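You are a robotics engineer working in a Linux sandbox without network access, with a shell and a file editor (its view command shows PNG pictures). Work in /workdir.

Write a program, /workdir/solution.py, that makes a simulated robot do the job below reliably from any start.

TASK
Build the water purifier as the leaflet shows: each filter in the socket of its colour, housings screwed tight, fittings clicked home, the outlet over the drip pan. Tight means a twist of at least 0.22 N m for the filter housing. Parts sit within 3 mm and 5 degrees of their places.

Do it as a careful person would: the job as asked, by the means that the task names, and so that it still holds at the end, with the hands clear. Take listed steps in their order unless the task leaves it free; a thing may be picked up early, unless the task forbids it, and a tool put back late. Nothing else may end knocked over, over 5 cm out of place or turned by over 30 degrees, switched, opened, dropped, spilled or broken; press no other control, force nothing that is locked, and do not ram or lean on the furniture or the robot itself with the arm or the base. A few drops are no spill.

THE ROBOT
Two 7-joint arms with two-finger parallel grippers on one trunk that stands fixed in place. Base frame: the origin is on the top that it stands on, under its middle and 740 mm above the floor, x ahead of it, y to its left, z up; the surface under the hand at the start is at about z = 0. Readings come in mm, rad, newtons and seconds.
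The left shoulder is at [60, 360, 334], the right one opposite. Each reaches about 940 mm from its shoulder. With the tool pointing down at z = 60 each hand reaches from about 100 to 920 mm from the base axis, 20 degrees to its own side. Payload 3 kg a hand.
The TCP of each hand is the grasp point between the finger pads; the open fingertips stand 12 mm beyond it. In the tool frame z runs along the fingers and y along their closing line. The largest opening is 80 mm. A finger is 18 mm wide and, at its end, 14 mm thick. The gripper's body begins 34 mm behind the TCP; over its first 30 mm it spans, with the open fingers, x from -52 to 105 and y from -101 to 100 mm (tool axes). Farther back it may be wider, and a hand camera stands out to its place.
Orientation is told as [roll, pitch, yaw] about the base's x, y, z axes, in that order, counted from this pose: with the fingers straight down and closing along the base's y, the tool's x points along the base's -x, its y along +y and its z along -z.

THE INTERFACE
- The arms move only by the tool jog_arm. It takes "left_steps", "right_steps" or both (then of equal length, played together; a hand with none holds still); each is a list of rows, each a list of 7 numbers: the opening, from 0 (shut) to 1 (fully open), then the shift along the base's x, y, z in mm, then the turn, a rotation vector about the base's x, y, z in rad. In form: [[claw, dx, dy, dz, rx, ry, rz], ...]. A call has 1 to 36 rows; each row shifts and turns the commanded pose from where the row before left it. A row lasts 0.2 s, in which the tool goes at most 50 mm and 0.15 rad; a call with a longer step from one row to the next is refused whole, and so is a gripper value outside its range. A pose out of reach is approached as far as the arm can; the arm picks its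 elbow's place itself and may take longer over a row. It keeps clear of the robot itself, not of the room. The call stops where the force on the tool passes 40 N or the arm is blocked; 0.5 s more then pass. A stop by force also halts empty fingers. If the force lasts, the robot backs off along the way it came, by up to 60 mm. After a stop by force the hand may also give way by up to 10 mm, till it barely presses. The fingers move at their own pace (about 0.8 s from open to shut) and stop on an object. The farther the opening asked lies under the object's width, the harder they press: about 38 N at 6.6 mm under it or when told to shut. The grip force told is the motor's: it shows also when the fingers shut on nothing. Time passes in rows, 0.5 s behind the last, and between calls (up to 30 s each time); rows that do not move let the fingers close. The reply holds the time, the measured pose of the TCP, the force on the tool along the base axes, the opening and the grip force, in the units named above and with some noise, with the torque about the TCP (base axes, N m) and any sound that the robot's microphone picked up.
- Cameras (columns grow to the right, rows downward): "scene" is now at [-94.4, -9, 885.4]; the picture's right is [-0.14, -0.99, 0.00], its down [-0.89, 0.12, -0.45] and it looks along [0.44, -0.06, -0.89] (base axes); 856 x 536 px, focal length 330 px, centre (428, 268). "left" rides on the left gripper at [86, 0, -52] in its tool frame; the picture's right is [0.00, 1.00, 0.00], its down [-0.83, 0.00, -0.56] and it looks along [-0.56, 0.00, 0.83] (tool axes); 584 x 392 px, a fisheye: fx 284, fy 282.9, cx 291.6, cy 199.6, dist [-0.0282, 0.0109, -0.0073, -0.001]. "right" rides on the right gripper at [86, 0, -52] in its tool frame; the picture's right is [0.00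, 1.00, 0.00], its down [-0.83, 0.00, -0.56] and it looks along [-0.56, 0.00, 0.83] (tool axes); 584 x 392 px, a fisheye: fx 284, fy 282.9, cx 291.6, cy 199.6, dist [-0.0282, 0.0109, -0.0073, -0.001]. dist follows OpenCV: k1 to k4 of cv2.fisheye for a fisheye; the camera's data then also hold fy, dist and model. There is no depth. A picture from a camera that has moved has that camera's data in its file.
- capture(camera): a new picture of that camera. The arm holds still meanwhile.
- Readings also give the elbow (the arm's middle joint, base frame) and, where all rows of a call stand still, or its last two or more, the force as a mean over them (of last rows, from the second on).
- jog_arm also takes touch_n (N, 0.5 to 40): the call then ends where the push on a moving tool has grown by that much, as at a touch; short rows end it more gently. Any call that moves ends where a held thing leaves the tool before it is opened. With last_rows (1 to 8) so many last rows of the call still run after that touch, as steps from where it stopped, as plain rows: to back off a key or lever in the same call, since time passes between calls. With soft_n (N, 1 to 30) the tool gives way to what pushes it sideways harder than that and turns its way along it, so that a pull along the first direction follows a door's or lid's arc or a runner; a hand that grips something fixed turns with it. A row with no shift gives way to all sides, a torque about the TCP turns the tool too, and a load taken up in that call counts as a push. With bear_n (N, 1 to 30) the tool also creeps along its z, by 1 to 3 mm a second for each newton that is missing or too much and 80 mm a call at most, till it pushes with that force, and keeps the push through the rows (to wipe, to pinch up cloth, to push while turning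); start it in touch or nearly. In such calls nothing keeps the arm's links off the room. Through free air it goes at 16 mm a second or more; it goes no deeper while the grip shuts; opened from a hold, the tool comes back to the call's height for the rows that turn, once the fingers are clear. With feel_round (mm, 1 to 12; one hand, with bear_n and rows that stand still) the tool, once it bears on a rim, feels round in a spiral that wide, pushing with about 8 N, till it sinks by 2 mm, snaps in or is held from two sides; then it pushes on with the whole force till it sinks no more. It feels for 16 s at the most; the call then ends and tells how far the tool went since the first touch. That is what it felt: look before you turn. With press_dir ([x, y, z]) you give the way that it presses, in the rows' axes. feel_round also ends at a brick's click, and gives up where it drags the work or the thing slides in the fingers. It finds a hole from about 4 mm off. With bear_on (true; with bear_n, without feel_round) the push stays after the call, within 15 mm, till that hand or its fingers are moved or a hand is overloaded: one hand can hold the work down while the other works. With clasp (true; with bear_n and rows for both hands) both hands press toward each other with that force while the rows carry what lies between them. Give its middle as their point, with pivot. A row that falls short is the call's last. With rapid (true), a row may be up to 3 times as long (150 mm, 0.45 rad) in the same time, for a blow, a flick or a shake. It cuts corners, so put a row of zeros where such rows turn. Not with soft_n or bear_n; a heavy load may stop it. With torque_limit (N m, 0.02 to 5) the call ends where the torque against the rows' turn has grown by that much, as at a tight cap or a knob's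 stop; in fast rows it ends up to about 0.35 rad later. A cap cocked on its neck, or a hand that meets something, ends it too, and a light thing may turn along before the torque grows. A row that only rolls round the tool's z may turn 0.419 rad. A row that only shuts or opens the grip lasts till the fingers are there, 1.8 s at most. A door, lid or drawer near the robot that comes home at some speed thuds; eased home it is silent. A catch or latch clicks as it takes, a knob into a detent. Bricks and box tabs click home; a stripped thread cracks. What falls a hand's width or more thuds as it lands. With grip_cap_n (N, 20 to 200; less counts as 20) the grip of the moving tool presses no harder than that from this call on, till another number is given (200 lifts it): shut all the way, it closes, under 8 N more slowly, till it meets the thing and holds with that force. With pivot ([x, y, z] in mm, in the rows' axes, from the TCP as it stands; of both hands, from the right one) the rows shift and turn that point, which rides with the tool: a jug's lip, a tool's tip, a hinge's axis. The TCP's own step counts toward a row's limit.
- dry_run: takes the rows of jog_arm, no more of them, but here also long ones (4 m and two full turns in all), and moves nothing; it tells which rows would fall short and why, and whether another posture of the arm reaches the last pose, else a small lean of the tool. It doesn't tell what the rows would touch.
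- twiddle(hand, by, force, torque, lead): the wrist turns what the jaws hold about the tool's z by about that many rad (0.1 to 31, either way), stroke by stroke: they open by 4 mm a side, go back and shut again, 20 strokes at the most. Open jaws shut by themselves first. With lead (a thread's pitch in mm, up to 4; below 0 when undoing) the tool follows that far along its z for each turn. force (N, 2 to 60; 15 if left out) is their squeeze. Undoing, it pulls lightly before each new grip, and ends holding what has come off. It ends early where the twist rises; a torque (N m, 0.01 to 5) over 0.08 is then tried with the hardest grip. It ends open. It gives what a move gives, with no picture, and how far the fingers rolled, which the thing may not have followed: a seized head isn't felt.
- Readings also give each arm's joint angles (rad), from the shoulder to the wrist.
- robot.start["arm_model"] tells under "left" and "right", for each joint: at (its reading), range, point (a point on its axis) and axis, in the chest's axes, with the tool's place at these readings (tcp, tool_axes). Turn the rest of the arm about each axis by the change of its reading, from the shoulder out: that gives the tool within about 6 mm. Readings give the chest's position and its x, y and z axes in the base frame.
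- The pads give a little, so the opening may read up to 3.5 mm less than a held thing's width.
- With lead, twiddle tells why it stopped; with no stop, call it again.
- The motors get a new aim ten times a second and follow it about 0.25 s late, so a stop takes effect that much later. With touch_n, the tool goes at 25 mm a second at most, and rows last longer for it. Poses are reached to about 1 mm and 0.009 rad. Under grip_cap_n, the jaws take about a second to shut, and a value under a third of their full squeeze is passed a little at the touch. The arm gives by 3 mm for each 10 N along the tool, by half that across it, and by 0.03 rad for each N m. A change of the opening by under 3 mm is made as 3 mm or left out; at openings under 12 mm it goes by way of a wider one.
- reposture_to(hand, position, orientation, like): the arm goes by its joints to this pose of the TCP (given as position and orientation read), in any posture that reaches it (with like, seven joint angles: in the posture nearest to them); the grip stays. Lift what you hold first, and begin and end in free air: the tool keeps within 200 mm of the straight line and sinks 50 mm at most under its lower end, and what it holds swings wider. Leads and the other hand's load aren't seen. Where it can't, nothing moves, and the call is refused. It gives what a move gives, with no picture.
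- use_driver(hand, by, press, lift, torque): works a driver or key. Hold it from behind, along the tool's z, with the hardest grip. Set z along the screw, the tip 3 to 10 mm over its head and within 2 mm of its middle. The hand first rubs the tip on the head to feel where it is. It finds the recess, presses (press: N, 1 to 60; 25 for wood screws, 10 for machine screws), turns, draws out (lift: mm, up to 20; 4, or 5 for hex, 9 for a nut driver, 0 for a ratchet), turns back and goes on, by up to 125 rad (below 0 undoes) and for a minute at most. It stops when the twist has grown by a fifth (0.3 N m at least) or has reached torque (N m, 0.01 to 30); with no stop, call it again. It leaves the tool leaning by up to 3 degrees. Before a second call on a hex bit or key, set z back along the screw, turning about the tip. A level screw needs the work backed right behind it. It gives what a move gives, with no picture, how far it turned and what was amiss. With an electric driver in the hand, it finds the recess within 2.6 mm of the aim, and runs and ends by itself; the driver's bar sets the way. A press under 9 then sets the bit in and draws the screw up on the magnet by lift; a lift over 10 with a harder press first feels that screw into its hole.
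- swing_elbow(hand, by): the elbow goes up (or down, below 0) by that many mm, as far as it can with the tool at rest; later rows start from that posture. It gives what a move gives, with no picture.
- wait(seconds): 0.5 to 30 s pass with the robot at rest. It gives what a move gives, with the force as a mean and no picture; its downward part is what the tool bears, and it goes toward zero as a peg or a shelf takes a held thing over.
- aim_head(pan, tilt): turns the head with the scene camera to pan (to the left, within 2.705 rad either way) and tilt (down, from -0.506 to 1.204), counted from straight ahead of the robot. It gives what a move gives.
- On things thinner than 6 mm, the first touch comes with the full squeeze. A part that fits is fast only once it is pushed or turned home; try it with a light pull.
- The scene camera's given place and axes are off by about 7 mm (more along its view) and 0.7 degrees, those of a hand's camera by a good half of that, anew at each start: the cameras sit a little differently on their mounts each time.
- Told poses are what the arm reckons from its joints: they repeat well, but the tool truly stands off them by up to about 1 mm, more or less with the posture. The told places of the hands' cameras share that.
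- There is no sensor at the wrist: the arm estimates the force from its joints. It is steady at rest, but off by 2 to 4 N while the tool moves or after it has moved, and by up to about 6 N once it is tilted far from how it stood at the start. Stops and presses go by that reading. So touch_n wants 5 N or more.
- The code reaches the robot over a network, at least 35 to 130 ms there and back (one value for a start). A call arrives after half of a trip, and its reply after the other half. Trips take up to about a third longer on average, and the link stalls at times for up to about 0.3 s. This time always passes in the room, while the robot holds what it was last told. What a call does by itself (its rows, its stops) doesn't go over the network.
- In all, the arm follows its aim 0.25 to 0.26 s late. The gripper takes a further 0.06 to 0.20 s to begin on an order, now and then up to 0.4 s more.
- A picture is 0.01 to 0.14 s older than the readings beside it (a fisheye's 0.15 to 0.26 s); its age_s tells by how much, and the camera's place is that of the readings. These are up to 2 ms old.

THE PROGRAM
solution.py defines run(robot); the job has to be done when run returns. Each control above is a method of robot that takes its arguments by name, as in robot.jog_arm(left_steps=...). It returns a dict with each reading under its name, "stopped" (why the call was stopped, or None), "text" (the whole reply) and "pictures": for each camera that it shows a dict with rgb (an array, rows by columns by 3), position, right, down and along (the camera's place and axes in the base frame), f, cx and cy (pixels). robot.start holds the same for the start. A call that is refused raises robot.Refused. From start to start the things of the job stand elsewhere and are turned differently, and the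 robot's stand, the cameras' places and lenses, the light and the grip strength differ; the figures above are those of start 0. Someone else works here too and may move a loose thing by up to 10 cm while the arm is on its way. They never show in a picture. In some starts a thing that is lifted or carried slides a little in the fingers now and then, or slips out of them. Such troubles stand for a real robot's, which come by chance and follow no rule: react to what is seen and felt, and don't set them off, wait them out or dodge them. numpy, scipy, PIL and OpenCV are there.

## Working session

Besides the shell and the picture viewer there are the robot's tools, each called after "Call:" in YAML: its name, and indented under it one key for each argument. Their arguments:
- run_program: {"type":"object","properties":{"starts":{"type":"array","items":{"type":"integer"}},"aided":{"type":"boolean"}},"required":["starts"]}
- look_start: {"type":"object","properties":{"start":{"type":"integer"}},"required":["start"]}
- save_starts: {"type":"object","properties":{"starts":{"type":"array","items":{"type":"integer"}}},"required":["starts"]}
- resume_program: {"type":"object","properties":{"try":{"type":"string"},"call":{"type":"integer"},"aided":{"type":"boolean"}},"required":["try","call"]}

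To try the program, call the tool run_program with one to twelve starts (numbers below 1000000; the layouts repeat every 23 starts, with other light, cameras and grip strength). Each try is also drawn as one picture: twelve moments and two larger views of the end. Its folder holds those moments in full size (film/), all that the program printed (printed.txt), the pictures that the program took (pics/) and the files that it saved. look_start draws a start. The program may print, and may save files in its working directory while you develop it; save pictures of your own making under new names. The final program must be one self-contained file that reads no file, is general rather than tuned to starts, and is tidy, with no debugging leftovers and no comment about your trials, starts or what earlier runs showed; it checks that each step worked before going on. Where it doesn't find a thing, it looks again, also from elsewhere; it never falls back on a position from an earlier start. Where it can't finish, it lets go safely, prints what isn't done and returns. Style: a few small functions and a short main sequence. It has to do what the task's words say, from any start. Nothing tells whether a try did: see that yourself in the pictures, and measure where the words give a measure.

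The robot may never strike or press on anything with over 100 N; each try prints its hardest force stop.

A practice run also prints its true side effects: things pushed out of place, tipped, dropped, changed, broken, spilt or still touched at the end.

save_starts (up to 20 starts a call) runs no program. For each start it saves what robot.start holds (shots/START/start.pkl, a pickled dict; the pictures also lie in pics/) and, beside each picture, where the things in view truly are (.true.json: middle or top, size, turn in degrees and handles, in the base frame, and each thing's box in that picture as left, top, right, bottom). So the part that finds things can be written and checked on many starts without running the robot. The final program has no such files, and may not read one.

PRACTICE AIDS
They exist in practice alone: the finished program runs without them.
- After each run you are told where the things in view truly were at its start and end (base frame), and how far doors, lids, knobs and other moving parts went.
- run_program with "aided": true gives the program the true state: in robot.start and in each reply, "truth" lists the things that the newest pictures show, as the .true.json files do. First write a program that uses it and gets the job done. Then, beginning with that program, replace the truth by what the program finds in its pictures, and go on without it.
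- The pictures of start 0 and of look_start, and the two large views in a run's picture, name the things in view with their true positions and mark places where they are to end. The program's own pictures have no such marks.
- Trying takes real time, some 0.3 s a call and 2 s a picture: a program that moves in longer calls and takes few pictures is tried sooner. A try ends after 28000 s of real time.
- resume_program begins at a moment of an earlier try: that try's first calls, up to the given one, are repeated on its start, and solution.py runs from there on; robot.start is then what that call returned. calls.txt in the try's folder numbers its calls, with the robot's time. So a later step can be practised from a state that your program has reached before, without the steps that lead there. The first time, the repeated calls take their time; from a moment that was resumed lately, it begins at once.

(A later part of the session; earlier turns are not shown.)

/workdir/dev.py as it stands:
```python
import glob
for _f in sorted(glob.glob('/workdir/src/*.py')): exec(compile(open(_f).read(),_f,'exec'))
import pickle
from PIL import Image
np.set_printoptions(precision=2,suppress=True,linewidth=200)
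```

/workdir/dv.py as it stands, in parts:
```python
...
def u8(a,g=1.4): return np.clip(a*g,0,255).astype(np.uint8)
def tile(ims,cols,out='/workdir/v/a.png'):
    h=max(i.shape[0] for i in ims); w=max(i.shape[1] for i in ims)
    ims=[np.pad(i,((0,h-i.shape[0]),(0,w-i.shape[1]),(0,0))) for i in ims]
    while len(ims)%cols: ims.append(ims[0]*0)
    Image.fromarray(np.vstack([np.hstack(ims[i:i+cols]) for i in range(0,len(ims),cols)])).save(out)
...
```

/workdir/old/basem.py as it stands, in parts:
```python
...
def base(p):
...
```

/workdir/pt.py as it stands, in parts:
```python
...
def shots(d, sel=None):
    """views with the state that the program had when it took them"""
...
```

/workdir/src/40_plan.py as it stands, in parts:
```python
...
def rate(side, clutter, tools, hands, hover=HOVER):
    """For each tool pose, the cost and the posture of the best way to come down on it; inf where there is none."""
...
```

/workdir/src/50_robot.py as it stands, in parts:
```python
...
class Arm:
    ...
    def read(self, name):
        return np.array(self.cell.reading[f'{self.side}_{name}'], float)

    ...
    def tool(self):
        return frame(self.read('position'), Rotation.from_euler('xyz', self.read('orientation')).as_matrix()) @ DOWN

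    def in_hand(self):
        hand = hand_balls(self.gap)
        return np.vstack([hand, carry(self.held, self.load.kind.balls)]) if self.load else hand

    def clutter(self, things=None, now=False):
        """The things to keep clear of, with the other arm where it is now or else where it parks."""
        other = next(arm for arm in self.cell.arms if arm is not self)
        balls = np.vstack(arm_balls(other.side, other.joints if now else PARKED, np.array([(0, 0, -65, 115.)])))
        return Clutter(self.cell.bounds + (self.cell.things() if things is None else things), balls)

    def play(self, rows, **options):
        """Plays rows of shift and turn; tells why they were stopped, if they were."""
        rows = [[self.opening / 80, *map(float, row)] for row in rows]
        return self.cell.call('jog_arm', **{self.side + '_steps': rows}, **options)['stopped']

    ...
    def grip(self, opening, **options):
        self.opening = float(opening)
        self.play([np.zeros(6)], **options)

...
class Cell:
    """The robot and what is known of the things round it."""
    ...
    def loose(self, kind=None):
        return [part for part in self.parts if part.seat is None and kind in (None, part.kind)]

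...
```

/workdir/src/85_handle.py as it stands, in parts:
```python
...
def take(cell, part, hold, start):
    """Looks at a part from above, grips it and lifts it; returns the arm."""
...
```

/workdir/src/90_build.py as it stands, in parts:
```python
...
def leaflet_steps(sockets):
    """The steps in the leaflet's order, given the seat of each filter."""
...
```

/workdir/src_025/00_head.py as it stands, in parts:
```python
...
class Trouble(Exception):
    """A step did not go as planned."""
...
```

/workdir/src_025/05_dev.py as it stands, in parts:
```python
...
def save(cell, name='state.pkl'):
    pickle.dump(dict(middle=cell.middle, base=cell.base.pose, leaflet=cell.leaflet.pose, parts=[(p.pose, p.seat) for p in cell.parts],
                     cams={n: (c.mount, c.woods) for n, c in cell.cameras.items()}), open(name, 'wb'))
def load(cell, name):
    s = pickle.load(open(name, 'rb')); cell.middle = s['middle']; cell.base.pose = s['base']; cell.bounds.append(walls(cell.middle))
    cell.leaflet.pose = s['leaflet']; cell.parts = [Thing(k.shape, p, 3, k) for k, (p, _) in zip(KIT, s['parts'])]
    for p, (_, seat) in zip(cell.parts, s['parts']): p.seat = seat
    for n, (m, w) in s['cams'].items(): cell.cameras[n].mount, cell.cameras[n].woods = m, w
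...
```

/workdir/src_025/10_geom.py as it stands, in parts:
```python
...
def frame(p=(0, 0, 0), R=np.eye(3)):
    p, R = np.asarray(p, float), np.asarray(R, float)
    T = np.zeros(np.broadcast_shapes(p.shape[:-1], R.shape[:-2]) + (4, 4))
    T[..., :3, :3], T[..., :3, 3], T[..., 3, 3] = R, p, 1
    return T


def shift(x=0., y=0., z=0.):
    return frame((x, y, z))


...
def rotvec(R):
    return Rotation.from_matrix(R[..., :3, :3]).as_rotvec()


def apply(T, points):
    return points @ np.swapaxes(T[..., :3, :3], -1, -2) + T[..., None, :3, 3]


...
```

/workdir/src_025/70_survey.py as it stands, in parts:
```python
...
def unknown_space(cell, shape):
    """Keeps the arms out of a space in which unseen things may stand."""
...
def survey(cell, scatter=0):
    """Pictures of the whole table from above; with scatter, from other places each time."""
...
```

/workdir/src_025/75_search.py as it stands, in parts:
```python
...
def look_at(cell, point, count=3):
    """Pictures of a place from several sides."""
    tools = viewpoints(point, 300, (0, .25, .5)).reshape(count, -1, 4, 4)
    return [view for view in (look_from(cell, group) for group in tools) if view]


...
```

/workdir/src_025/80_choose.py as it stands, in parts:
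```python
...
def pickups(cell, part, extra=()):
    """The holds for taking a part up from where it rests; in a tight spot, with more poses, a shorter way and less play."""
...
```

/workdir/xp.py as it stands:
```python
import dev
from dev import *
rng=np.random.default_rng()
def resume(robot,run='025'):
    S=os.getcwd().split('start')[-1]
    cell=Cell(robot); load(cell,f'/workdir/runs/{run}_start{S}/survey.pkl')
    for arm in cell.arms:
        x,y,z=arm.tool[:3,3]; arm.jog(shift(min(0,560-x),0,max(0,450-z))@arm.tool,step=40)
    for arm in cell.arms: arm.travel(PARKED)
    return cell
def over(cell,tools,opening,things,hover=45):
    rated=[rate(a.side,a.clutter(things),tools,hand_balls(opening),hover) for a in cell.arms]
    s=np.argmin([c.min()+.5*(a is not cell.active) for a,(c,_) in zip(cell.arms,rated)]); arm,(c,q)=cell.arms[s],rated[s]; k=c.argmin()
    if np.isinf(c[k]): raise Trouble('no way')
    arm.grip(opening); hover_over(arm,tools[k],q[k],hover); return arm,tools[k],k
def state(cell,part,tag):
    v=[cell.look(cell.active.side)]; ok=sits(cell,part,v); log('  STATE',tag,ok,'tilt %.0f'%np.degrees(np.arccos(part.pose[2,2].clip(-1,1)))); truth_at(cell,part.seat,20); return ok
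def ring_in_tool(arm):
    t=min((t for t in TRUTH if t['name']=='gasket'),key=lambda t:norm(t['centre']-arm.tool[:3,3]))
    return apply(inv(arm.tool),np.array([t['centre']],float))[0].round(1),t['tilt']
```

View /workdir/v/a.png

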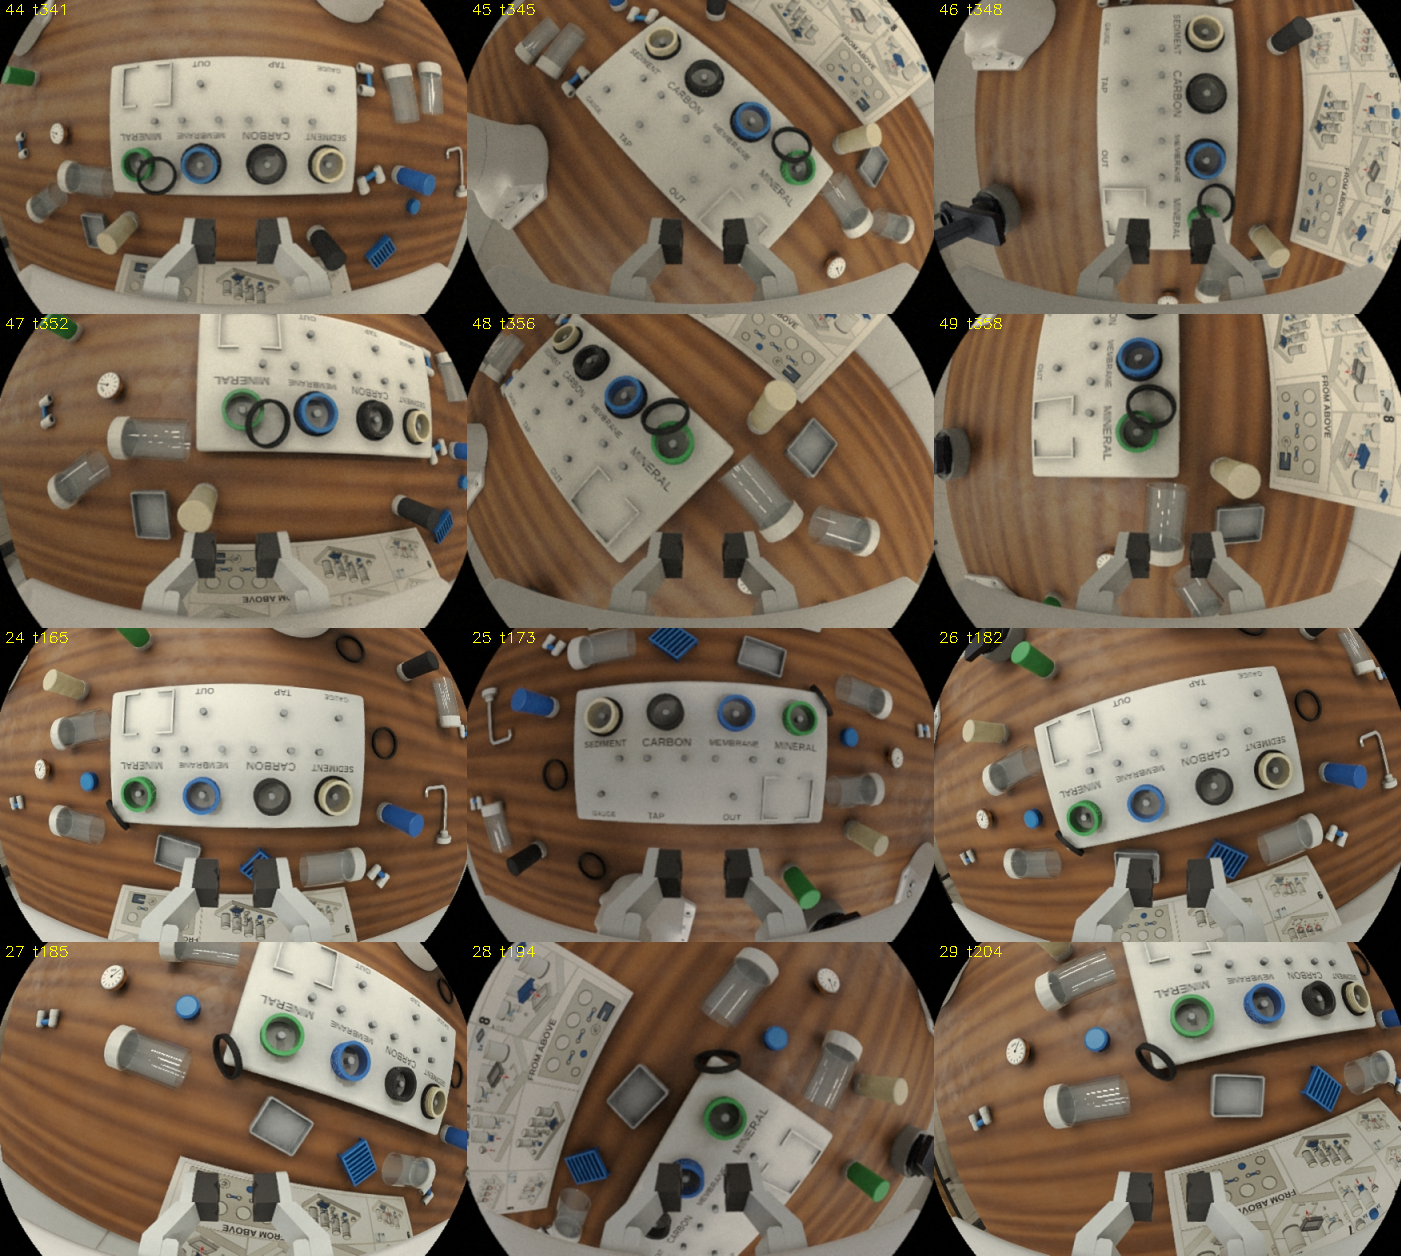

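```bash
cd /workdir && cp -r src src_029 && cat >> xp.py <<'E'
def restore(robot,d,k):
    cell=Cell(robot); load(cell,d+'/survey.pkl'); r=pickle.load(open(d+'/p%03d.pkl'%k,'rb'))
    cell.base.pose=r['base']
    for p,(pose,seat) in zip(cell.parts,r['parts']): p.pose,p.seat=pose,seat
    for n,(m,w) in r['cams'].items(): cell.cameras[n].mount,cell.cameras[n].woods=m,w
    cell.active=[a for a in cell.arms if a.side==r['name']][0]; save(cell,'survey.pkl')
    return cell
def drop_test(cell,kind,steps,n):
    step=[s for s in steps if s.kind is kind][0]
    parts=[p for p in cell.loose(kind) if p.pose is not None]; part=parts[rng.integers(len(parts))]
    start=pickups(cell,part); hold=np.unravel_index(start.costs.argmin(),start.costs.shape)
    if np.isinf(start.costs.min()): raise Trouble('no')
    arm=take(cell,part,hold,start); R0=(arm.tool@arm.held)[:3,:3]
    for _ in range(300):
        p=apply(cell.base.pose,np.array([[rng.uniform(-215,215),rng.uniform(-115,115),0.]]))[0]
        R=rot(2,rng.uniform(-3.1,3.1))@Rotation.from_rotvec(-rotvec(R0@rot(2,-np.arctan2(R0[1,0],R0[0,0])))*0+rng.normal(0,.25,3)).as_matrix()@R0
        T=frame(p,R)@frame(-kind.middle); low=apply(T,kind.balls[:,:3])[:,2].min()
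        T=shift(z=rng.uniform(110,190)-low)@T; tool=T@inv(arm.held); v=rot(2,rng.uniform(0,6.3))[:,0]*rng.uniform(3,25)
        with unknown_space(cell,[box(WOOD,(-230,-130,0),(230,130,100),cell.base.pose,step=500)]):
            c,q=rate(arm.side,arm.clutter(),np.array([tool,frame(3*v)@tool]),arm.in_hand(),hover=0)
            if c.max()<5: cell.use(arm,q[0]); break
    else: raise Trouble('no spot')
    arm.load=None; part.pose=None; spot=T[:3,3]*(1,1,0)
    arm.opening=min(80,kind.widths[hold[1]]+PLAY); arm.play([np.r_[v,0,0,0]]*3); arm.grip(80)
    log('DROP',n,kind.name,p6(T).round(),v.round())
    TAG[:]=['drop',str(n),str(cell.parts.index(part))]
    with unknown_space(cell,[box(WOOD,(-330,-230,0),(330,230,130),cell.base.pose,step=500)]):
        look_at(cell,spot+(0,0,30),5)
    TAG[:]=[]
    log([(t['name'],t['centre'],t['tilt']) for t in TRUTH if kind.name.split()[-1] in t['name'] and norm(np.subtract(t['centre'],spot)[:2])<300])
    return part
E
cat > solution.py <<'E'
import sys; sys.path.insert(0,'/workdir')
from xp import *
def run(robot):
    cell=resume(robot,'029'); steps=leaflet_steps(SEATS); save(cell,'survey.pkl'); S=int(os.getcwd().split('start')[-1])
    F=FILTERS
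    order={27:[HOUSING,GASKET,F[0],JUMPER,OUTLET,KNOB],43:[HOUSING,F[1],GASKET,GAUGE,PAN,JUMPER],29:[OUTLET,HOUSING,GRID,F[2],GASKET,KNOB],
           34:[HOUSING,PAN,GAUGE,F[3],GASKET,GRID]}[S]
    for n,kind in enumerate(order):
        try: drop_test(cell,kind,steps,n)
        except Trouble as e:
            log('!!',e)
            a=cell.active; a.load=None; a.grip(80); a.jog(shift(z=80)@a.tool)
    save(cell)
E
for s in 27 32; do grep -n "STEP" runs/029_start$s/log.txt | tr '\n' ' '; echo; done
```

```text
5:STEP gasket 1 t86 19:STEP gasket 2 t141 33:STEP gasket 3 t177 47:STEP gasket 4 t207 60:STEP gasket 4 t273 74:STEP sediment filter t306 91:STEP carbon filter t347 107:STEP membrane filter t380 123:STEP mineral filter t414 139:STEP housing 1 t444 160:STEP housing 2 t582 178:STEP housing 3 t714 197:STEP housing 4 t852 228:STEP jumper 1 t1004 250:STEP jumper 2 t1074 279:STEP jumper 3 t1165 299:STEP gauge t1248 318:STEP knob t1303 338:STEP drip pan t1380 373:STEP drip grid t1459 388:STEP outlet t1495 
7:STEP gasket 1 t85 35:STEP gasket 2 t194 49:STEP gasket 3 t220 70:STEP gasket 4 t280 93:STEP sediment filter t347 109:STEP carbon filter t380 125:STEP membrane filter t419 141:STEP mineral filter t454 158:STEP housing 1 t494 176:STEP housing 2 t620 195:STEP housing 3 t750 214:STEP housing 4 t881 236:STEP jumper 1 t1033 255:STEP jumper 1 t1125 279:STEP jumper 1 t1221 296:STEP jumper 1 t1308 318:STEP jumper 1 t1404 337:STEP jumper 1 t1489 355:STEP jumper 2 t1563 383:STEP jumper 2 t1679 399:STEP jumper 3 t1722 427:STEP gauge t1828 442:STEP knob t1864 456:STEP drip pan t1901 469:STEP drip grid t1935 483:STEP outlet t1968 
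```

Call:
run_program:
  starts: [27,43,29,34]
  aided: true

```text
start 27: the program crashed; ended at 47 s after 31 calls; force stops 0; side effects: none; picture: runs/030_start27/film.png
truly, at the start (base frame, mm): purifier base middle [330.0, 246.0, 31.0], turned -89.0 degrees; gasket middle [246.0, 776.0, 4.0], turned 65.0 degrees; sediment filter middle [459.0, -132.0, 48.0], turned -170.0 degrees; gasket middle [151.0, 244.0, 4.0], turned 134.0 degrees; carbon filter middle [383.0, 491.0, 48.0], turned 166.0 degrees; gasket middle [338.0, 635.0, 4.0], turned -111.0 degrees; membrane filter middle [451.0, 548.0, 48.0], turned -141.0 degrees; gasket middle [274.0, -36.0, 4.0], turned -178.0 degrees; mineral filter middle [419.0, -188.0, 48.0], turned 94.0 degrees; drip pan middle [505.0, 39.0, 9.0], turned 168.0 degrees; drip grid middle [509.0, 261.0, 10.0], turned 131.0 degrees; filter housing middle [528.0, 491.0, 29.0], turned -93.0 degrees; filter housing middle [502.0, 154.0, 29.0], turned 159.0 degrees; filter housing middle [479.0, 356.0, 29.0], turned -92.0 degrees; filter housing middle [567.0, -154.0, 29.0], turned -57.0 degrees; pressure gauge middle [145.0, 59.0, 13.0], turned -162.0 degrees
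truly, at the end (base frame, mm): purifier base middle [330.0, 246.0, 31.0], turned -89.0 degrees; gasket middle [246.0, 776.0, 4.0], turned 65.0 degrees; sediment filter middle [459.0, -132.0, 48.0], turned -170.0 degrees; gasket middle [371.0, 43.0, 26.0], turned 174.0 degrees; carbon filter middle [383.0, 491.0, 48.0], turned 166.0 degrees; gasket middle [338.0, 635.0, 4.0], turned -111.0 degrees; membrane filter middle [451.0, 548.0, 48.0], turned -141.0 degrees; gasket middle [274.0, -36.0, 4.0], turned -178.0 degrees; mineral filter middle [419.0, -188.0, 48.0], turned 94.0 degrees; drip pan middle [505.0, 39.0, 9.0], turned 168.0 degrees; drip grid middle [509.0, 261.0, 10.0], turned 131.0 degrees; filter housing middle [528.0, 491.0, 29.0], turned -93.0 degrees; filter housing middle [502.0, 154.0, 29.0], turned 159.0 degrees; filter housing middle [480.0, 356.0, 28.0], turned -6.0 degrees; filter housing middle [567.0, -154.0, 29.0], turned -57.0 degrees; pressure gauge middle [145.0, 59.0, 13.0], turned -162.0 degrees
Traceback (most recent call last):
  File "solution.py", line 9, in run
    try: drop_test(cell,kind,steps,n)
         ~~~~~~~~~^^^^^^^^^^^^^^^^^^^
  File "/workdir/xp.py", line 48, in drop_test
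    look_at(cell,spot+(0,0,30),5)
    ~~~~~~~^^^^^^^^^^^^^^^^^^^^^^
  File "/workdir/src/75_search.py", line 10, in look_at
    tools = viewpoints(point, 300, (0, .25, .5)).reshape(count, -1, 4, 4)
ValueError: cannot reshape array of size 1152 into shape (5,newaxis,4,4)

start 43: the program crashed; ended at 34 s after 23 calls; force stops 0; side effects: none; picture: runs/030_start43/film.png
truly, at the start (base frame, mm): purifier base middle [345.0, 17.0, 31.0], turned -90.0 degrees; sediment filter middle [598.0, -260.0, 48.0], turned 86.0 degrees; gasket middle [150.0, -28.0, 4.0], turned -133.0 degrees; carbon filter middle [340.0, 282.0, 48.0], turned 91.0 degrees; gasket middle [120.0, 69.0, 4.0], turned 155.0 degrees; membrane filter middle [373.0, 525.0, 48.0], turned 139.0 degrees; gasket middle [373.0, -262.0, 4.0], turned 89.0 degrees; mineral filter middle [129.0, -212.0, 48.0], turned -89.0 degrees; drip pan middle [256.0, -232.0, 9.0], turned 25.0 degrees; drip grid middle [513.0, 256.0, 10.0], turned 26.0 degrees; filter housing middle [252.0, 311.0, 29.0], turned 95.0 degrees; filter housing middle [327.0, -354.0, 29.0], turned -8.0 degrees; filter housing middle [401.0, 439.0, 29.0], turned -22.0 degrees; filter housing middle [218.0, -376.0, 29.0], turned 87.0 degrees; pressure gauge middle [432.0, -460.0, 13.0], turned 88.0 degrees; flow knob middle [492.0, 164.0, 10.0], turned -9.0 degrees
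truly, at the end (base frame, mm): purifier base middle [345.0, 17.0, 31.0], turned -90.0 degrees; gasket middle [166.0, 432.0, 4.0], turned -17.0 degrees; sediment filter middle [598.0, -260.0, 48.0], turned 86.0 degrees; gasket middle [150.0, -28.0, 4.0], turned -133.0 degrees; carbon filter middle [340.0, 282.0, 48.0], turned 91.0 degrees; gasket middle [120.0, 69.0, 4.0], turned 155.0 degrees; membrane filter middle [373.0, 525.0, 48.0], turned 139.0 degrees; gasket middle [373.0, -262.0, 4.0], turned 89.0 degrees; mineral filter middle [129.0, -212.0, 48.0], turned -89.0 degrees; drip pan middle [256.0, -232.0, 9.0], turned 25.0 degrees; drip grid middle [513.0, 256.0, 10.0], turned 26.0 degrees; filter housing middle [373.0, -395.0, 29.0], turned -111.0 degrees; filter housing middle [306.0, -461.0, 29.0], turned 81.0 degrees; filter housing middle [401.0, 439.0, 29.0], turned -22.0 degrees; filter housing middle [218.0, -376.0, 29.0], turned 87.0 degrees; pressure gauge middle [432.0, -460.0, 13.0], turned 88.0 degrees
Traceback (most recent call last):
  File "solution.py", line 9, in run
    try: drop_test(cell,kind,steps,n)
         ~~~~~~~~~^^^^^^^^^^^^^^^^^^^
  File "/workdir/xp.py", line 48, in drop_test
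    look_at(cell,spot+(0,0,30),5)
    ~~~~~~~^^^^^^^^^^^^^^^^^^^^^^
  File "/workdir/src/75_search.py", line 10, in look_at
    tools = viewpoints(point, 300, (0, .25, .5)).reshape(count, -1, 4, 4)
ValueError: cannot reshape array of size 1152 into shape (5,newaxis,4,4)

start 29: the program crashed; ended at 27 s after 20 calls; force stops 0; side effects: none; picture: runs/030_start29/film.png
truly, at the start (base frame, mm): purifier base middle [345.0, -21.0, 31.0], turned -90.0 degrees; gasket middle [377.0, 234.0, 4.0], turned -77.0 degrees; sediment filter middle [211.0, -330.0, 48.0], turned -86.0 degrees; gasket middle [125.0, -9.0, 4.0], turned -47.0 degrees; carbon filter middle [280.0, 307.0, 48.0], turned 18.0 degrees; gasket middle [468.0, 383.0, 4.0], turned -127.0 degrees; membrane filter middle [498.0, 12.0, 48.0], turned 101.0 degrees; gasket middle [307.0, -320.0, 4.0], turned 39.0 degrees; mineral filter middle [495.0, -61.0, 48.0], turned 86.0 degrees; drip pan middle [587.0, -338.0, 9.0], turned 83.0 degrees; drip grid middle [517.0, 289.0, 10.0], turned -17.0 degrees; filter housing middle [361.0, 398.0, 29.0], turned 121.0 degrees; filter housing middle [452.0, -267.0, 29.0], turned 171.0 degrees; filter housing middle [180.0, 474.0, 29.0], turned -46.0 degrees; filter housing middle [387.0, -432.0, 29.0], turned 111.0 degrees; pressure gauge middle [69.0, -184.0, 13.0], turned -3.0 degrees
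truly, at the end (base frame, mm): purifier base middle [345.0, -21.0, 31.0], turned -90.0 degrees; gasket middle [377.0, 234.0, 4.0], turned -77.0 degrees; sediment filter middle [211.0, -330.0, 48.0], turned -86.0 degrees; gasket middle [125.0, -9.0, 4.0], turned -47.0 degrees; carbon filter middle [280.0, 307.0, 48.0], turned 18.0 degrees; gasket middle [468.0, 383.0, 4.0], turned -127.0 degrees; membrane filter middle [498.0, 12.0, 48.0], turned 101.0 degrees; gasket middle [307.0, -320.0, 4.0], turned 39.0 degrees; mineral filter middle [495.0, -61.0, 48.0], turned 86.0 degrees; drip pan middle [587.0, -338.0, 9.0], turned 83.0 degrees; drip grid middle [517.0, 289.0, 10.0], turned -17.0 degrees; filter housing middle [361.0, 398.0, 29.0], turned 121.0 degrees; filter housing middle [452.0, -267.0, 29.0], turned 171.0 degrees; filter housing middle [180.0, 474.0, 29.0], turned -46.0 degrees; filter housing middle [387.0, -432.0, 29.0], turned 111.0 degrees; pressure gauge middle [69.0, -184.0, 13.0], turned -3.0 degrees
Traceback (most recent call last):
  File "solution.py", line 9, in run
    try: drop_test(cell,kind,steps,n)
         ~~~~~~~~~^^^^^^^^^^^^^^^^^^^
  File "/workdir/xp.py", line 48, in drop_test
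    look_at(cell,spot+(0,0,30),5)
    ~~~~~~~^^^^^^^^^^^^^^^^^^^^^^
  File "/workdir/src/75_search.py", line 10, in look_at
    tools = viewpoints(point, 300, (0, .25, .5)).reshape(count, -1, 4, 4)
ValueError: cannot reshape array of size 1152 into shape (5,newaxis,4,4)

start 34: the program crashed; ended at 28 s after 20 calls; force stops 0; side effects: none; picture: runs/030_start34/film.png
truly, at the start (base frame, mm): purifier base middle [335.0, 150.0, 31.0], turned -90.0 degrees; gasket middle [153.0, 244.0, 4.0], turned 131.0 degrees; sediment filter middle [498.0, -34.0, 48.0], turned 88.0 degrees; gasket middle [174.0, -84.0, 4.0], turned -17.0 degrees; carbon filter middle [522.0, 299.0, 48.0], turned -50.0 degrees; gasket middle [362.0, 589.0, 4.0], turned -40.0 degrees; membrane filter middle [416.0, 472.0, 48.0], turned 49.0 degrees; gasket middle [121.0, -176.0, 4.0], turned 122.0 degrees; mineral filter middle [210.0, -283.0, 48.0], turned -100.0 degrees; drip pan middle [527.0, -113.0, 9.0], turned 1.0 degrees; drip grid middle [583.0, 461.0, 10.0], turned 134.0 degrees; filter housing middle [263.0, 451.0, 29.0], turned 14.0 degrees; filter housing middle [418.0, -102.0, 29.0], turned 85.0 degrees; filter housing middle [239.0, 545.0, 29.0], turned -1.0 degrees; filter housing middle [473.0, -232.0, 29.0], turned 117.0 degrees; pressure gauge middle [336.0, -174.0, 13.0], turned 34.0 degrees
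truly, at the end (base frame, mm): purifier base middle [335.0, 150.0, 31.0], turned -90.0 degrees; gasket middle [153.0, 244.0, 4.0], turned 131.0 degrees; sediment filter middle [497.0, -36.0, 48.0], turned 87.0 degrees; gasket middle [174.0, -84.0, 4.0], turned -17.0 degrees; carbon filter middle [522.0, 299.0, 48.0], turned -50.0 degrees; gasket middle [362.0, 589.0, 4.0], turned -40.0 degrees; membrane filter middle [416.0, 472.0, 48.0], turned 49.0 degrees; gasket middle [121.0, -176.0, 4.0], turned 122.0 degrees; mineral filter middle [210.0, -283.0, 48.0], turned -100.0 degrees; drip pan middle [525.0, -117.0, 9.0], turned -1.0 degrees; drip grid middle [583.0, 461.0, 10.0], turned 134.0 degrees; filter housing middle [263.0, 451.0, 29.0], turned 14.0 degrees; filter housing middle [418.0, -102.0, 29.0], turned 85.0 degrees; filter housing middle [562.0, -60.0, 37.0], turned -39.0 degrees; filter housing middle [473.0, -232.0, 29.0], turned 117.0 degrees; pressure gauge middle [336.0, -174.0, 13.0], turned 34.0 degrees
Traceback (most recent call last):
  File "solution.py", line 9, in run
    try: drop_test(cell,kind,steps,n)
         ~~~~~~~~~^^^^^^^^^^^^^^^^^^^
  File "/workdir/xp.py", line 48, in drop_test
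    look_at(cell,spot+(0,0,30),5)
    ~~~~~~~^^^^^^^^^^^^^^^^^^^^^^
  File "/workdir/src/75_search.py", line 10, in look_at
    tools = viewpoints(point, 300, (0, .25, .5)).reshape(count, -1, 4, 4)
ValueError: cannot reshape array of size 1152 into shape (5,newaxis,4,4)
```

```bash
cd /workdir && sed -i 's/look_at(cell,spot+(0,0,30),5)/look_at(cell,spot+(0,0,30),4); T=[t for t in TRUTH if kind.name.split()[-1] in t["name"] and not any(p.pose is not None and norm(p.middle-t["centre"])<8 for p in cell.parts)]\n        if T and norm(np.subtract(T[-1]["centre"],spot)[:2])>150: look_at(cell,np.array(T[-1]["centre"],float),3)/' xp.py && cat runs/030_start*/log.txt | grep -E "DROP|!!"
```

```text
!! the left hand was hindered: stopped in row 3 (left hand): the force on the tool changed by as much as was asked; the commanded pose now lies on the row's line, as far along as the tool got
DROP 1 gasket [373.  42. 141.  35.  -8. 127.] [ 3. -2.  0.]
DROP 0 outlet [344. -67. 200.  46. -98. -83.] [ 17. -11.   0.]
DROP 0 housing [392.  67. 153.  94. -23. 152.] [-18.  -0.   0.]
DROP 0 housing [ 417. -137.  225.   40. -110.   49.] [-20.  -3.   0.]
```

Call:
run_program:
  starts: [27,43,29,34]
  aided: true

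```text
start 27: the program ran to its end; ended at 280 s after 199 calls; force stops 0; side effects: none; picture: runs/031_start27/film.png
truly, at the start (base frame, mm): purifier base middle [330.0, 246.0, 31.0], turned -89.0 degrees; gasket middle [246.0, 776.0, 4.0], turned 65.0 degrees; sediment filter middle [459.0, -132.0, 48.0], turned -170.0 degrees; gasket middle [151.0, 244.0, 4.0], turned 134.0 degrees; carbon filter middle [383.0, 491.0, 48.0], turned 166.0 degrees; gasket middle [338.0, 635.0, 4.0], turned -111.0 degrees; membrane filter middle [451.0, 548.0, 48.0], turned -141.0 degrees; gasket middle [274.0, -36.0, 4.0], turned -178.0 degrees; mineral filter middle [419.0, -188.0, 48.0], turned 94.0 degrees; drip pan middle [505.0, 39.0, 9.0], turned 168.0 degrees; drip grid middle [509.0, 261.0, 10.0], turned 131.0 degrees; filter housing middle [528.0, 491.0, 29.0], turned -93.0 degrees; filter housing middle [502.0, 154.0, 29.0], turned 159.0 degrees; filter housing middle [479.0, 356.0, 29.0], turned -92.0 degrees; filter housing middle [567.0, -154.0, 29.0], turned -57.0 degrees; pressure gauge middle [145.0, 59.0, 13.0], turned -162.0 degrees
truly, at the end (base frame, mm): purifier base middle [330.0, 246.0, 31.0], turned -89.0 degrees; sediment filter middle [267.0, 234.0, 88.0], turned 172.0 degrees; gasket middle [334.0, 88.0, 44.0], turned -110.0 degrees; carbon filter middle [383.0, 491.0, 48.0], turned 166.0 degrees; gasket middle [338.0, 635.0, 4.0], turned -111.0 degrees; membrane filter middle [451.0, 548.0, 48.0], turned -141.0 degrees; gasket middle [274.0, -36.0, 4.0], turned -178.0 degrees; mineral filter middle [419.0, -188.0, 48.0], turned 94.0 degrees; drip pan middle [505.0, 39.0, 9.0], turned 168.0 degrees; drip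 grid middle [509.0, 261.0, 10.0], turned 131.0 degrees; filter housing middle [340.0, 225.0, 75.0], turned 159.0 degrees; filter housing middle [502.0, 154.0, 29.0], turned 159.0 degrees; filter housing middle [479.0, 356.0, 29.0], turned -92.0 degrees; filter housing middle [567.0, -154.0, 29.0], turned -57.0 degrees; pressure gauge middle [145.0, 59.0, 13.0], turned -162.0 degrees; flow knob middle [450.0, 279.0, 10.0], turned 139.0 degrees

start 43: the program ran to its end; ended at 316 s after 216 calls; force stops 0; side effects: none; picture: runs/031_start43/film.png
truly, at the start (base frame, mm): purifier base middle [345.0, 17.0, 31.0], turned -90.0 degrees; sediment filter middle [598.0, -260.0, 48.0], turned 86.0 degrees; gasket middle [150.0, -28.0, 4.0], turned -133.0 degrees; carbon filter middle [340.0, 282.0, 48.0], turned 91.0 degrees; gasket middle [120.0, 69.0, 4.0], turned 155.0 degrees; membrane filter middle [373.0, 525.0, 48.0], turned 139.0 degrees; gasket middle [373.0, -262.0, 4.0], turned 89.0 degrees; mineral filter middle [129.0, -212.0, 48.0], turned -89.0 degrees; drip pan middle [256.0, -232.0, 9.0], turned 25.0 degrees; drip grid middle [513.0, 256.0, 10.0], turned 26.0 degrees; filter housing middle [252.0, 311.0, 29.0], turned 95.0 degrees; filter housing middle [327.0, -354.0, 29.0], turned -8.0 degrees; filter housing middle [401.0, 439.0, 29.0], turned -22.0 degrees; filter housing middle [218.0, -376.0, 29.0], turned 87.0 degrees; pressure gauge middle [432.0, -460.0, 13.0], turned 88.0 degrees; flow knob middle [492.0, 164.0, 10.0], turned -9.0 degrees
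truly, at the end (base frame, mm): purifier base middle [345.0, 17.0, 31.0], turned -90.0 degrees; gasket middle [166.0, 432.0, 4.0], turned -17.0 degrees; sediment filter middle [598.0, -260.0, 48.0], turned 86.0 degrees; gasket middle [150.0, -28.0, 4.0], turned -133.0 degrees; carbon filter middle [155.0, -291.0, 17.0], turned 63.0 degrees; gasket middle [274.0, -31.0, 44.0], turned 42.0 degrees; gasket middle [373.0, -262.0, 4.0], turned 89.0 degrees; mineral filter middle [129.0, -212.0, 48.0], turned -89.0 degrees; drip pan middle [259.0, -242.0, 9.0], turned 31.0 degrees; drip grid middle [513.0, 256.0, 10.0], turned 26.0 degrees; filter housing middle [252.0, 311.0, 29.0], turned 95.0 degrees; filter housing middle [327.0, -354.0, 29.0], turned -8.0 degrees; filter housing middle [84.0, -16.0, 29.0], turned 4.0 degrees; filter housing middle [183.0, -376.0, 28.0], turned 173.0 degrees; pressure gauge middle [179.0, 62.0, 13.0], turned 162.0 degrees; flow knob middle [492.0, 164.0, 10.0], turned -9.0 degrees

start 29: the program ran to its end; ended at 298 s after 226 calls; force stops 0; side effects: none; picture: runs/031_start29/film.png
truly, at the start (base frame, mm): purifier base middle [345.0, -21.0, 31.0], turned -90.0 degrees; gasket middle [377.0, 234.0, 4.0], turned -77.0 degrees; sediment filter middle [211.0, -330.0, 48.0], turned -86.0 degrees; gasket middle [125.0, -9.0, 4.0], turned -47.0 degrees; carbon filter middle [280.0, 307.0, 48.0], turned 18.0 degrees; gasket middle [468.0, 383.0, 4.0], turned -127.0 degrees; membrane filter middle [498.0, 12.0, 48.0], turned 101.0 degrees; gasket middle [307.0, -320.0, 4.0], turned 39.0 degrees; mineral filter middle [495.0, -61.0, 48.0], turned 86.0 degrees; drip pan middle [587.0, -338.0, 9.0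], turned 83.0 degrees; drip grid middle [517.0, 289.0, 10.0], turned -17.0 degrees; filter housing middle [361.0, 398.0, 29.0], turned 121.0 degrees; filter housing middle [452.0, -267.0, 29.0], turned 171.0 degrees; filter housing middle [180.0, 474.0, 29.0], turned -46.0 degrees; filter housing middle [387.0, -432.0, 29.0], turned 111.0 degrees; pressure gauge middle [69.0, -184.0, 13.0], turned -3.0 degrees
truly, at the end (base frame, mm): purifier base middle [345.0, -21.0, 31.0], turned -90.0 degrees; gasket middle [377.0, 234.0, 4.0], turned -77.0 degrees; sediment filter middle [211.0, -330.0, 48.0], turned -86.0 degrees; gasket middle [125.0, -9.0, 4.0], turned -47.0 degrees; carbon filter middle [282.0, 327.0, 48.0], turned 13.0 degrees; gasket middle [299.0, 131.0, 44.0], turned -84.0 degrees; membrane filter middle [277.0, -251.0, 18.0], turned -58.0 degrees; gasket middle [307.0, -320.0, 4.0], turned 39.0 degrees; mineral filter middle [495.0, -61.0, 48.0], turned 86.0 degrees; drip pan middle [587.0, -338.0, 9.0], turned 83.0 degrees; drip grid middle [358.0, 234.0, 18.0], turned 47.0 degrees; filter housing middle [286.0, 281.0, 29.0], turned -78.0 degrees; filter housing middle [442.0, -323.0, 29.0], turned -100.0 degrees; filter housing middle [180.0, 474.0, 29.0], turned -46.0 degrees; filter housing middle [387.0, -432.0, 29.0], turned 111.0 degrees; pressure gauge middle [69.0, -184.0, 13.0], turned -3.0 degrees

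start 34: the program ran to its end; ended at 233 s after 170 calls; force stops 0; side effects: none; picture: runs/031_start34/film.png
truly, at the start (base frame, mm): purifier base middle [335.0, 150.0, 31.0], turned -90.0 degrees; gasket middle [153.0, 244.0, 4.0], turned 131.0 degrees; sediment filter middle [498.0, -34.0, 48.0], turned 88.0 degrees; gasket middle [174.0, -84.0, 4.0], turned -17.0 degrees; carbon filter middle [522.0, 299.0, 48.0], turned -50.0 degrees; gasket middle [362.0, 589.0, 4.0], turned -40.0 degrees; membrane filter middle [416.0, 472.0, 48.0], turned 49.0 degrees; gasket middle [121.0, -176.0, 4.0], turned 122.0 degrees; mineral filter middle [210.0, -283.0, 48.0], turned -100.0 degrees; drip pan middle [527.0, -113.0, 9.0], turned 1.0 degrees; drip grid middle [583.0, 461.0, 10.0], turned 134.0 degrees; filter housing middle [263.0, 451.0, 29.0], turned 14.0 degrees; filter housing middle [418.0, -102.0, 29.0], turned 85.0 degrees; filter housing middle [239.0, 545.0, 29.0], turned -1.0 degrees; filter housing middle [473.0, -232.0, 29.0], turned 117.0 degrees; pressure gauge middle [336.0, -174.0, 13.0], turned 34.0 degrees
truly, at the end (base frame, mm): purifier base middle [335.0, 150.0, 31.0], turned -90.0 degrees; gasket middle [189.0, -9.0, 4.0], turned 71.0 degrees; sediment filter middle [498.0, -34.0, 48.0], turned 88.0 degrees; gasket middle [174.0, -84.0, 4.0], turned -17.0 degrees; carbon filter middle [481.0, 182.0, 18.0], turned 15.0 degrees; gasket middle [362.0, 589.0, 4.0], turned -40.0 degrees; membrane filter middle [411.0, 478.0, 48.0], turned 45.0 degrees; gasket middle [121.0, -176.0, 4.0], turned 122.0 degrees; mineral filter middle [460.0, 470.0, 18.0], turned 124.0 degrees; drip pan middle [98.0, -3.0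, 9.0], turned 179.0 degrees; drip grid middle [583.0, 461.0, 10.0], turned 134.0 degrees; filter housing middle [264.0, 448.0, 29.0], turned -70.0 degrees; filter housing middle [418.0, -102.0, 29.0], turned 85.0 degrees; filter housing middle [258.0, 546.0, 29.0], turned 88.0 degrees; filter housing middle [473.0, -232.0, 29.0], turned 117.0 degrees; pressure gauge middle [260.0, 4.0, 60.0], turned -87.0 degrees
```

```bash
cd /workdir && cat runs/031_start*/log.txt | grep -E "DROP|!!" | cut -c1-150; for s in 27:100 32:103; do grep -E " ${s#*:}[0-9]\.[0-9] s" runs/029_start${s%:*}/calls.txt | head; done
python - <<'E'
import pickle,glob
for s,t in ((27,1004),(32,1033)):
    for k,f in enumerate(sorted(glob.glob(f'runs/029_start{s}/p[0-9]*.pkl')),1):
        r=pickle.load(open(f,'rb'))
        if abs(r['reading']['time']-t)<8: print(s,k,r['reading']['time'],r['name'])
E
cat > t48.py <<'E'
from pt import *
import sys
V=[]
for d in sys.argv[1:]:
    A=list(shots(d)); tags=list(dict.fromkeys(v.tag for v in A))
    for t in tags:
        G=[v for v in A if v.tag==t]; v=G[-2]; v.lab=d[-7:]+' '+t+' '+KIT[int(t.split()[-1])].name if t else ''
        if t: V.append(v)
ims=[]
for v in V:
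    im=cv2.resize(u8(v.rgb,1.2),None,fx=.68,fy=.68,interpolation=cv2.INTER_AREA).copy(); cv2.putText(im,v.lab,(4,14),0,.45,(255,255,0),1); ims.append(im)
tile(ims,4)
E
python t48.py runs/031_start{27,43,29,34}
```

```text
DROP 0 housing [389. 260. 160.  85.  65. -69.] [-4. -8.  0.]
DROP 1 gasket [ 331.   94.  134.  -22.   -5. -123.] [  9. -22.   0.]
DROP 2 sediment filter [289. 228. 171.   8.  13. -98.] [-4.  5.  0.]
DROP 3 jumper [322. 239. 153. 102. -17.  26.] [-1. -9.  0.]
DROP 4 outlet [385. 337. 194.  84. -50. -28.] [7. 6. 0.]
DROP 5 knob [356. 208. 142. -10.  -7. -14.] [11.  0.  0.]
DROP 0 outlet [ 467. -258.  186.    6. -135.  -95.] [-7. -2.  0.]
DROP 1 housing [232. 149. 222.  -8. 100.   1.] [  4. -21.   0.]
DROP 2 drip grid [364. 169. 178.  31.   1. -54.] [  4. -11.   0.]
DROP 3 membrane filter [ 356. -216.  163.   -4.    4.  -58.] [-19.  -1.   0.]
DROP 4 gasket [310. 128. 139.  20.   5.  54.] [-11.  11.   0.]
DROP 5 knob [296. -82. 164.   9.  -1. -87.] [ -2. -19.   0.]
!! the housing slipped out of the fingers
DROP 1 drip pan [234.  -1. 193. -11.  26. -48.] [4. 5. 0.]
DROP 2 gauge [261.  39. 162.   4.  -7.  34.] [-22.  -5.   0.]
DROP 3 mineral filter [415. 297. 167. -19.   5. -62.] [-12.  10.   0.]
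DROP 4 gasket [241. -14. 193.  22.  -7.  56.] [-21.  -9.   0.]
!! the membrane filter has been moved
DROP 0 housing [ 279. -107.  182.  -61.  -65.  -81.] [3. 0. 0.]
!! no free way for the left arm
DROP 1 carbon filter [256. -81. 150.  30. -22. 136.] [-13.   2.   0.]
DROP 2 gasket [276. -44. 141.   6.  -8. -46.] [-1. 15.  0.]
DROP 3 gauge [ 238.   19.  156.   17.    2. -167.] [23. -3.  0.]
!! the drip pan is not where it was
DROP 5 jumper [453. -98. 135.  98. -42. -19.] [ 6. -4.  0.]
447 1001.5 s twiddle
448 1002.7 s jog_arm
449 1003.8 s wait
450 1004.0 s capture
476 1031.8 s reposture_to
477 1032.9 s wait
478 1033.0 s capture
479 1034.5 s jog_arm
480 1037.1 s reposture_to
481 1038.2 s wait
482 1038.3 s capture
27 68 1003.8 left
32 71 1032.9 left
32 72 1038.2 left
```

View /workdir/v/a.png

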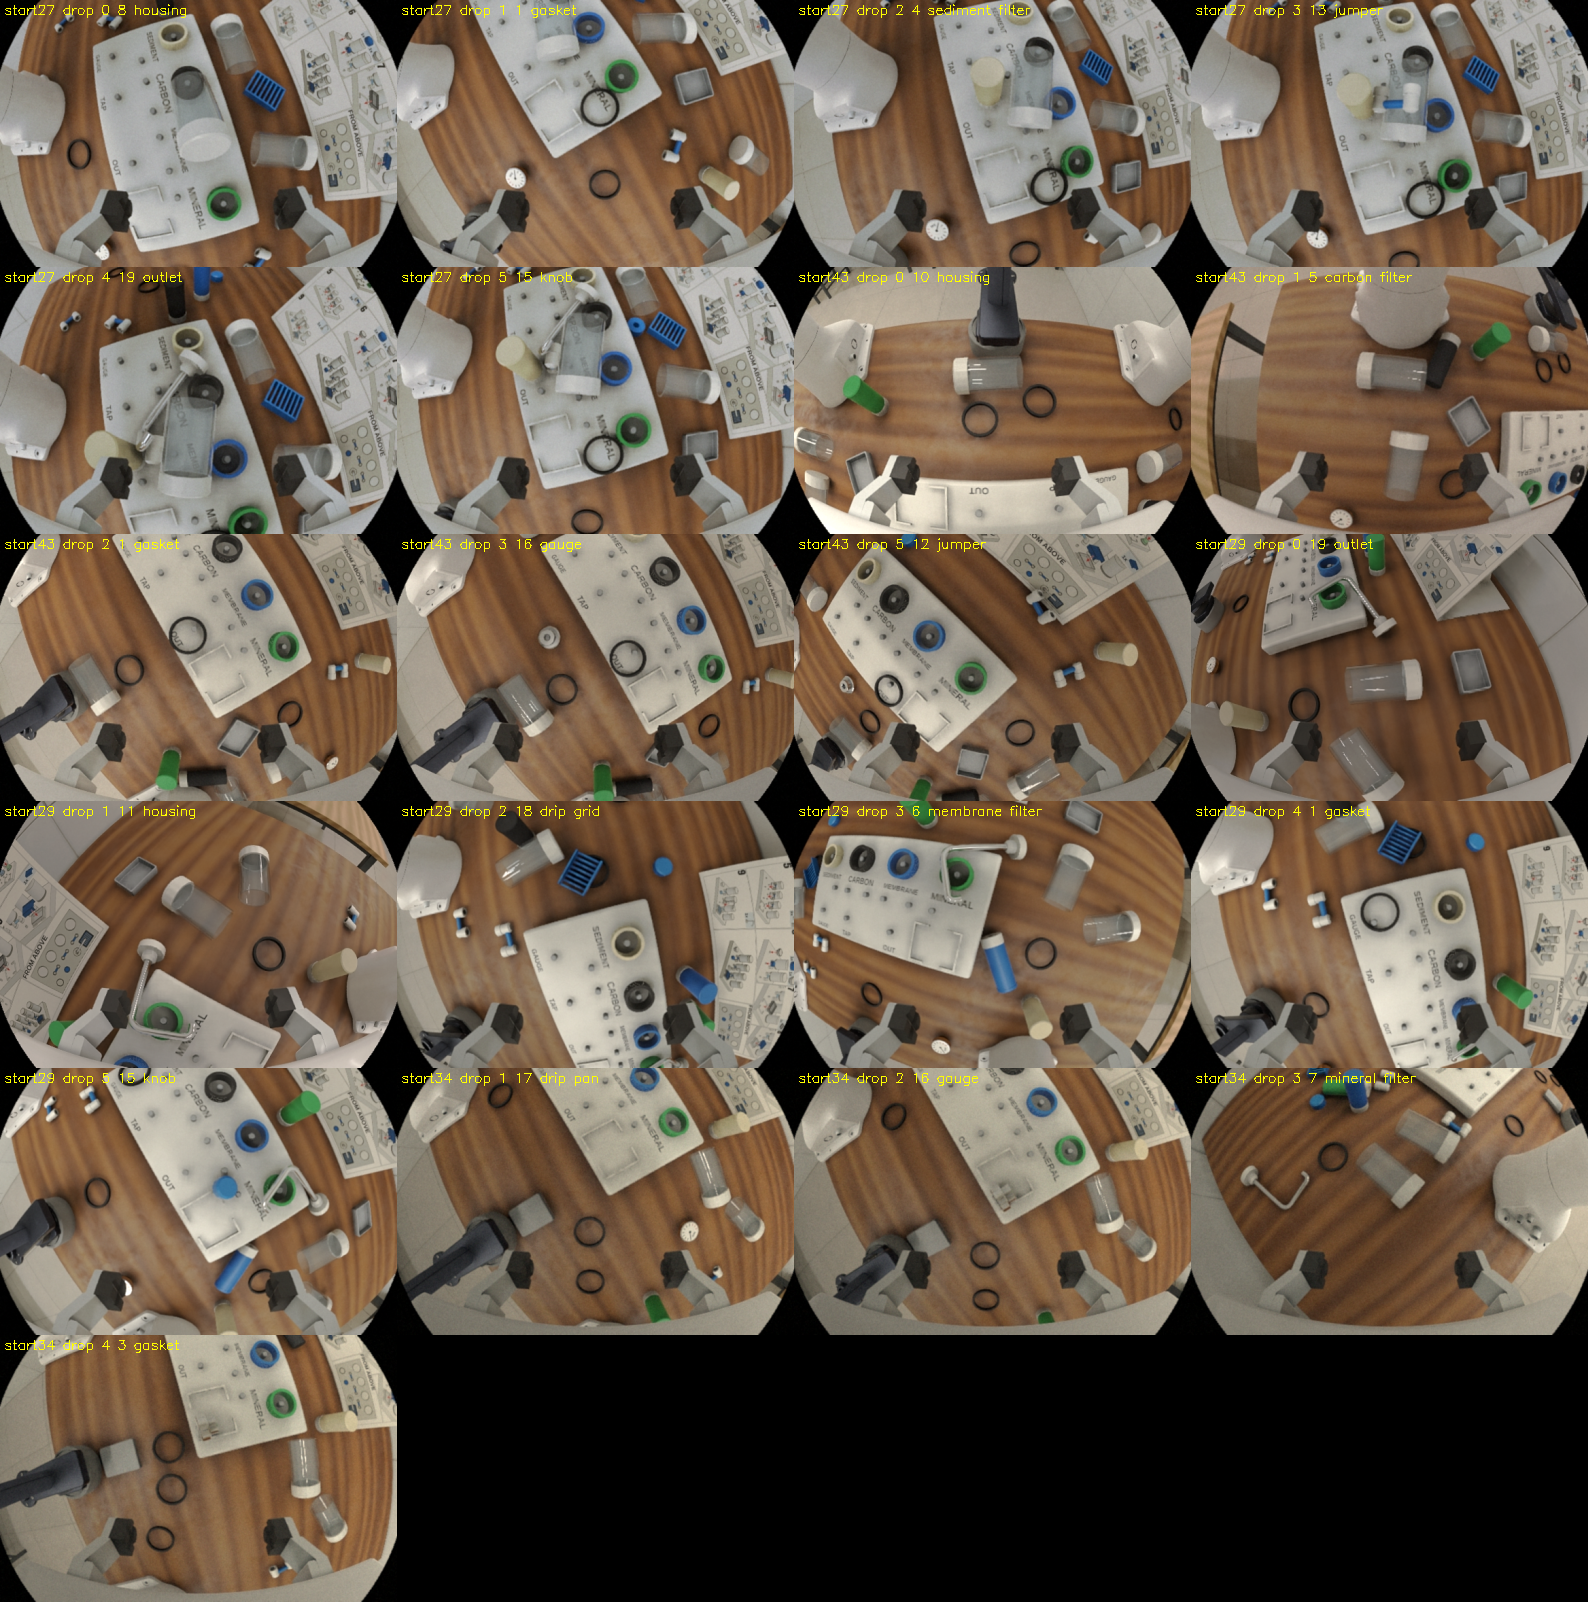

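```bash
cd /workdir && cat > solution.py <<'E'
import sys; sys.path.insert(0,'/workdir')
from xp import *
def run(robot):
    S=int(os.getcwd().split('start')[-1].split('_')[0])
    cell=restore(robot,f'/workdir/runs/029_start{S}',{27:68,32:71}[S]); steps=leaflet_steps(SEATS)
    order={27:[JUMPER,GAUGE,JUMPER,OUTLET,PAN,JUMPER,KNOB,GRID],32:[OUTLET,JUMPER,PAN,JUMPER,GRID,GAUGE,JUMPER,KNOB]}[S]
    for n,kind in enumerate(order):
        try: drop_test(cell,kind,steps,n)
        except Trouble as e:
            log('!!',e)
            a=cell.active; a.load=None; a.grip(80); a.jog(shift(z=80)@a.tool)
    save(cell)
E
python - <<'E'
import re
s=open('/workdir/xp.py').read()
s=s.replace("rng.uniform(-215,215),rng.uniform(-115,115),0.","rng.uniform(-200,200),rng.uniform(-105,70),0.").replace("rng.uniform(110,190)-low","rng.uniform(*((110,190) if cell.parts[8].seat is None else (90,190)))-low").replace("box(WOOD,(-230,-130,0),(230,130,100),cell.base.pose,step=500)","box(WOOD,(-230,-130,0),(230,130,70),cell.base.pose,step=500)")
open('/workdir/xp.py','w').write(s)
E
```

```text
(no output)
```

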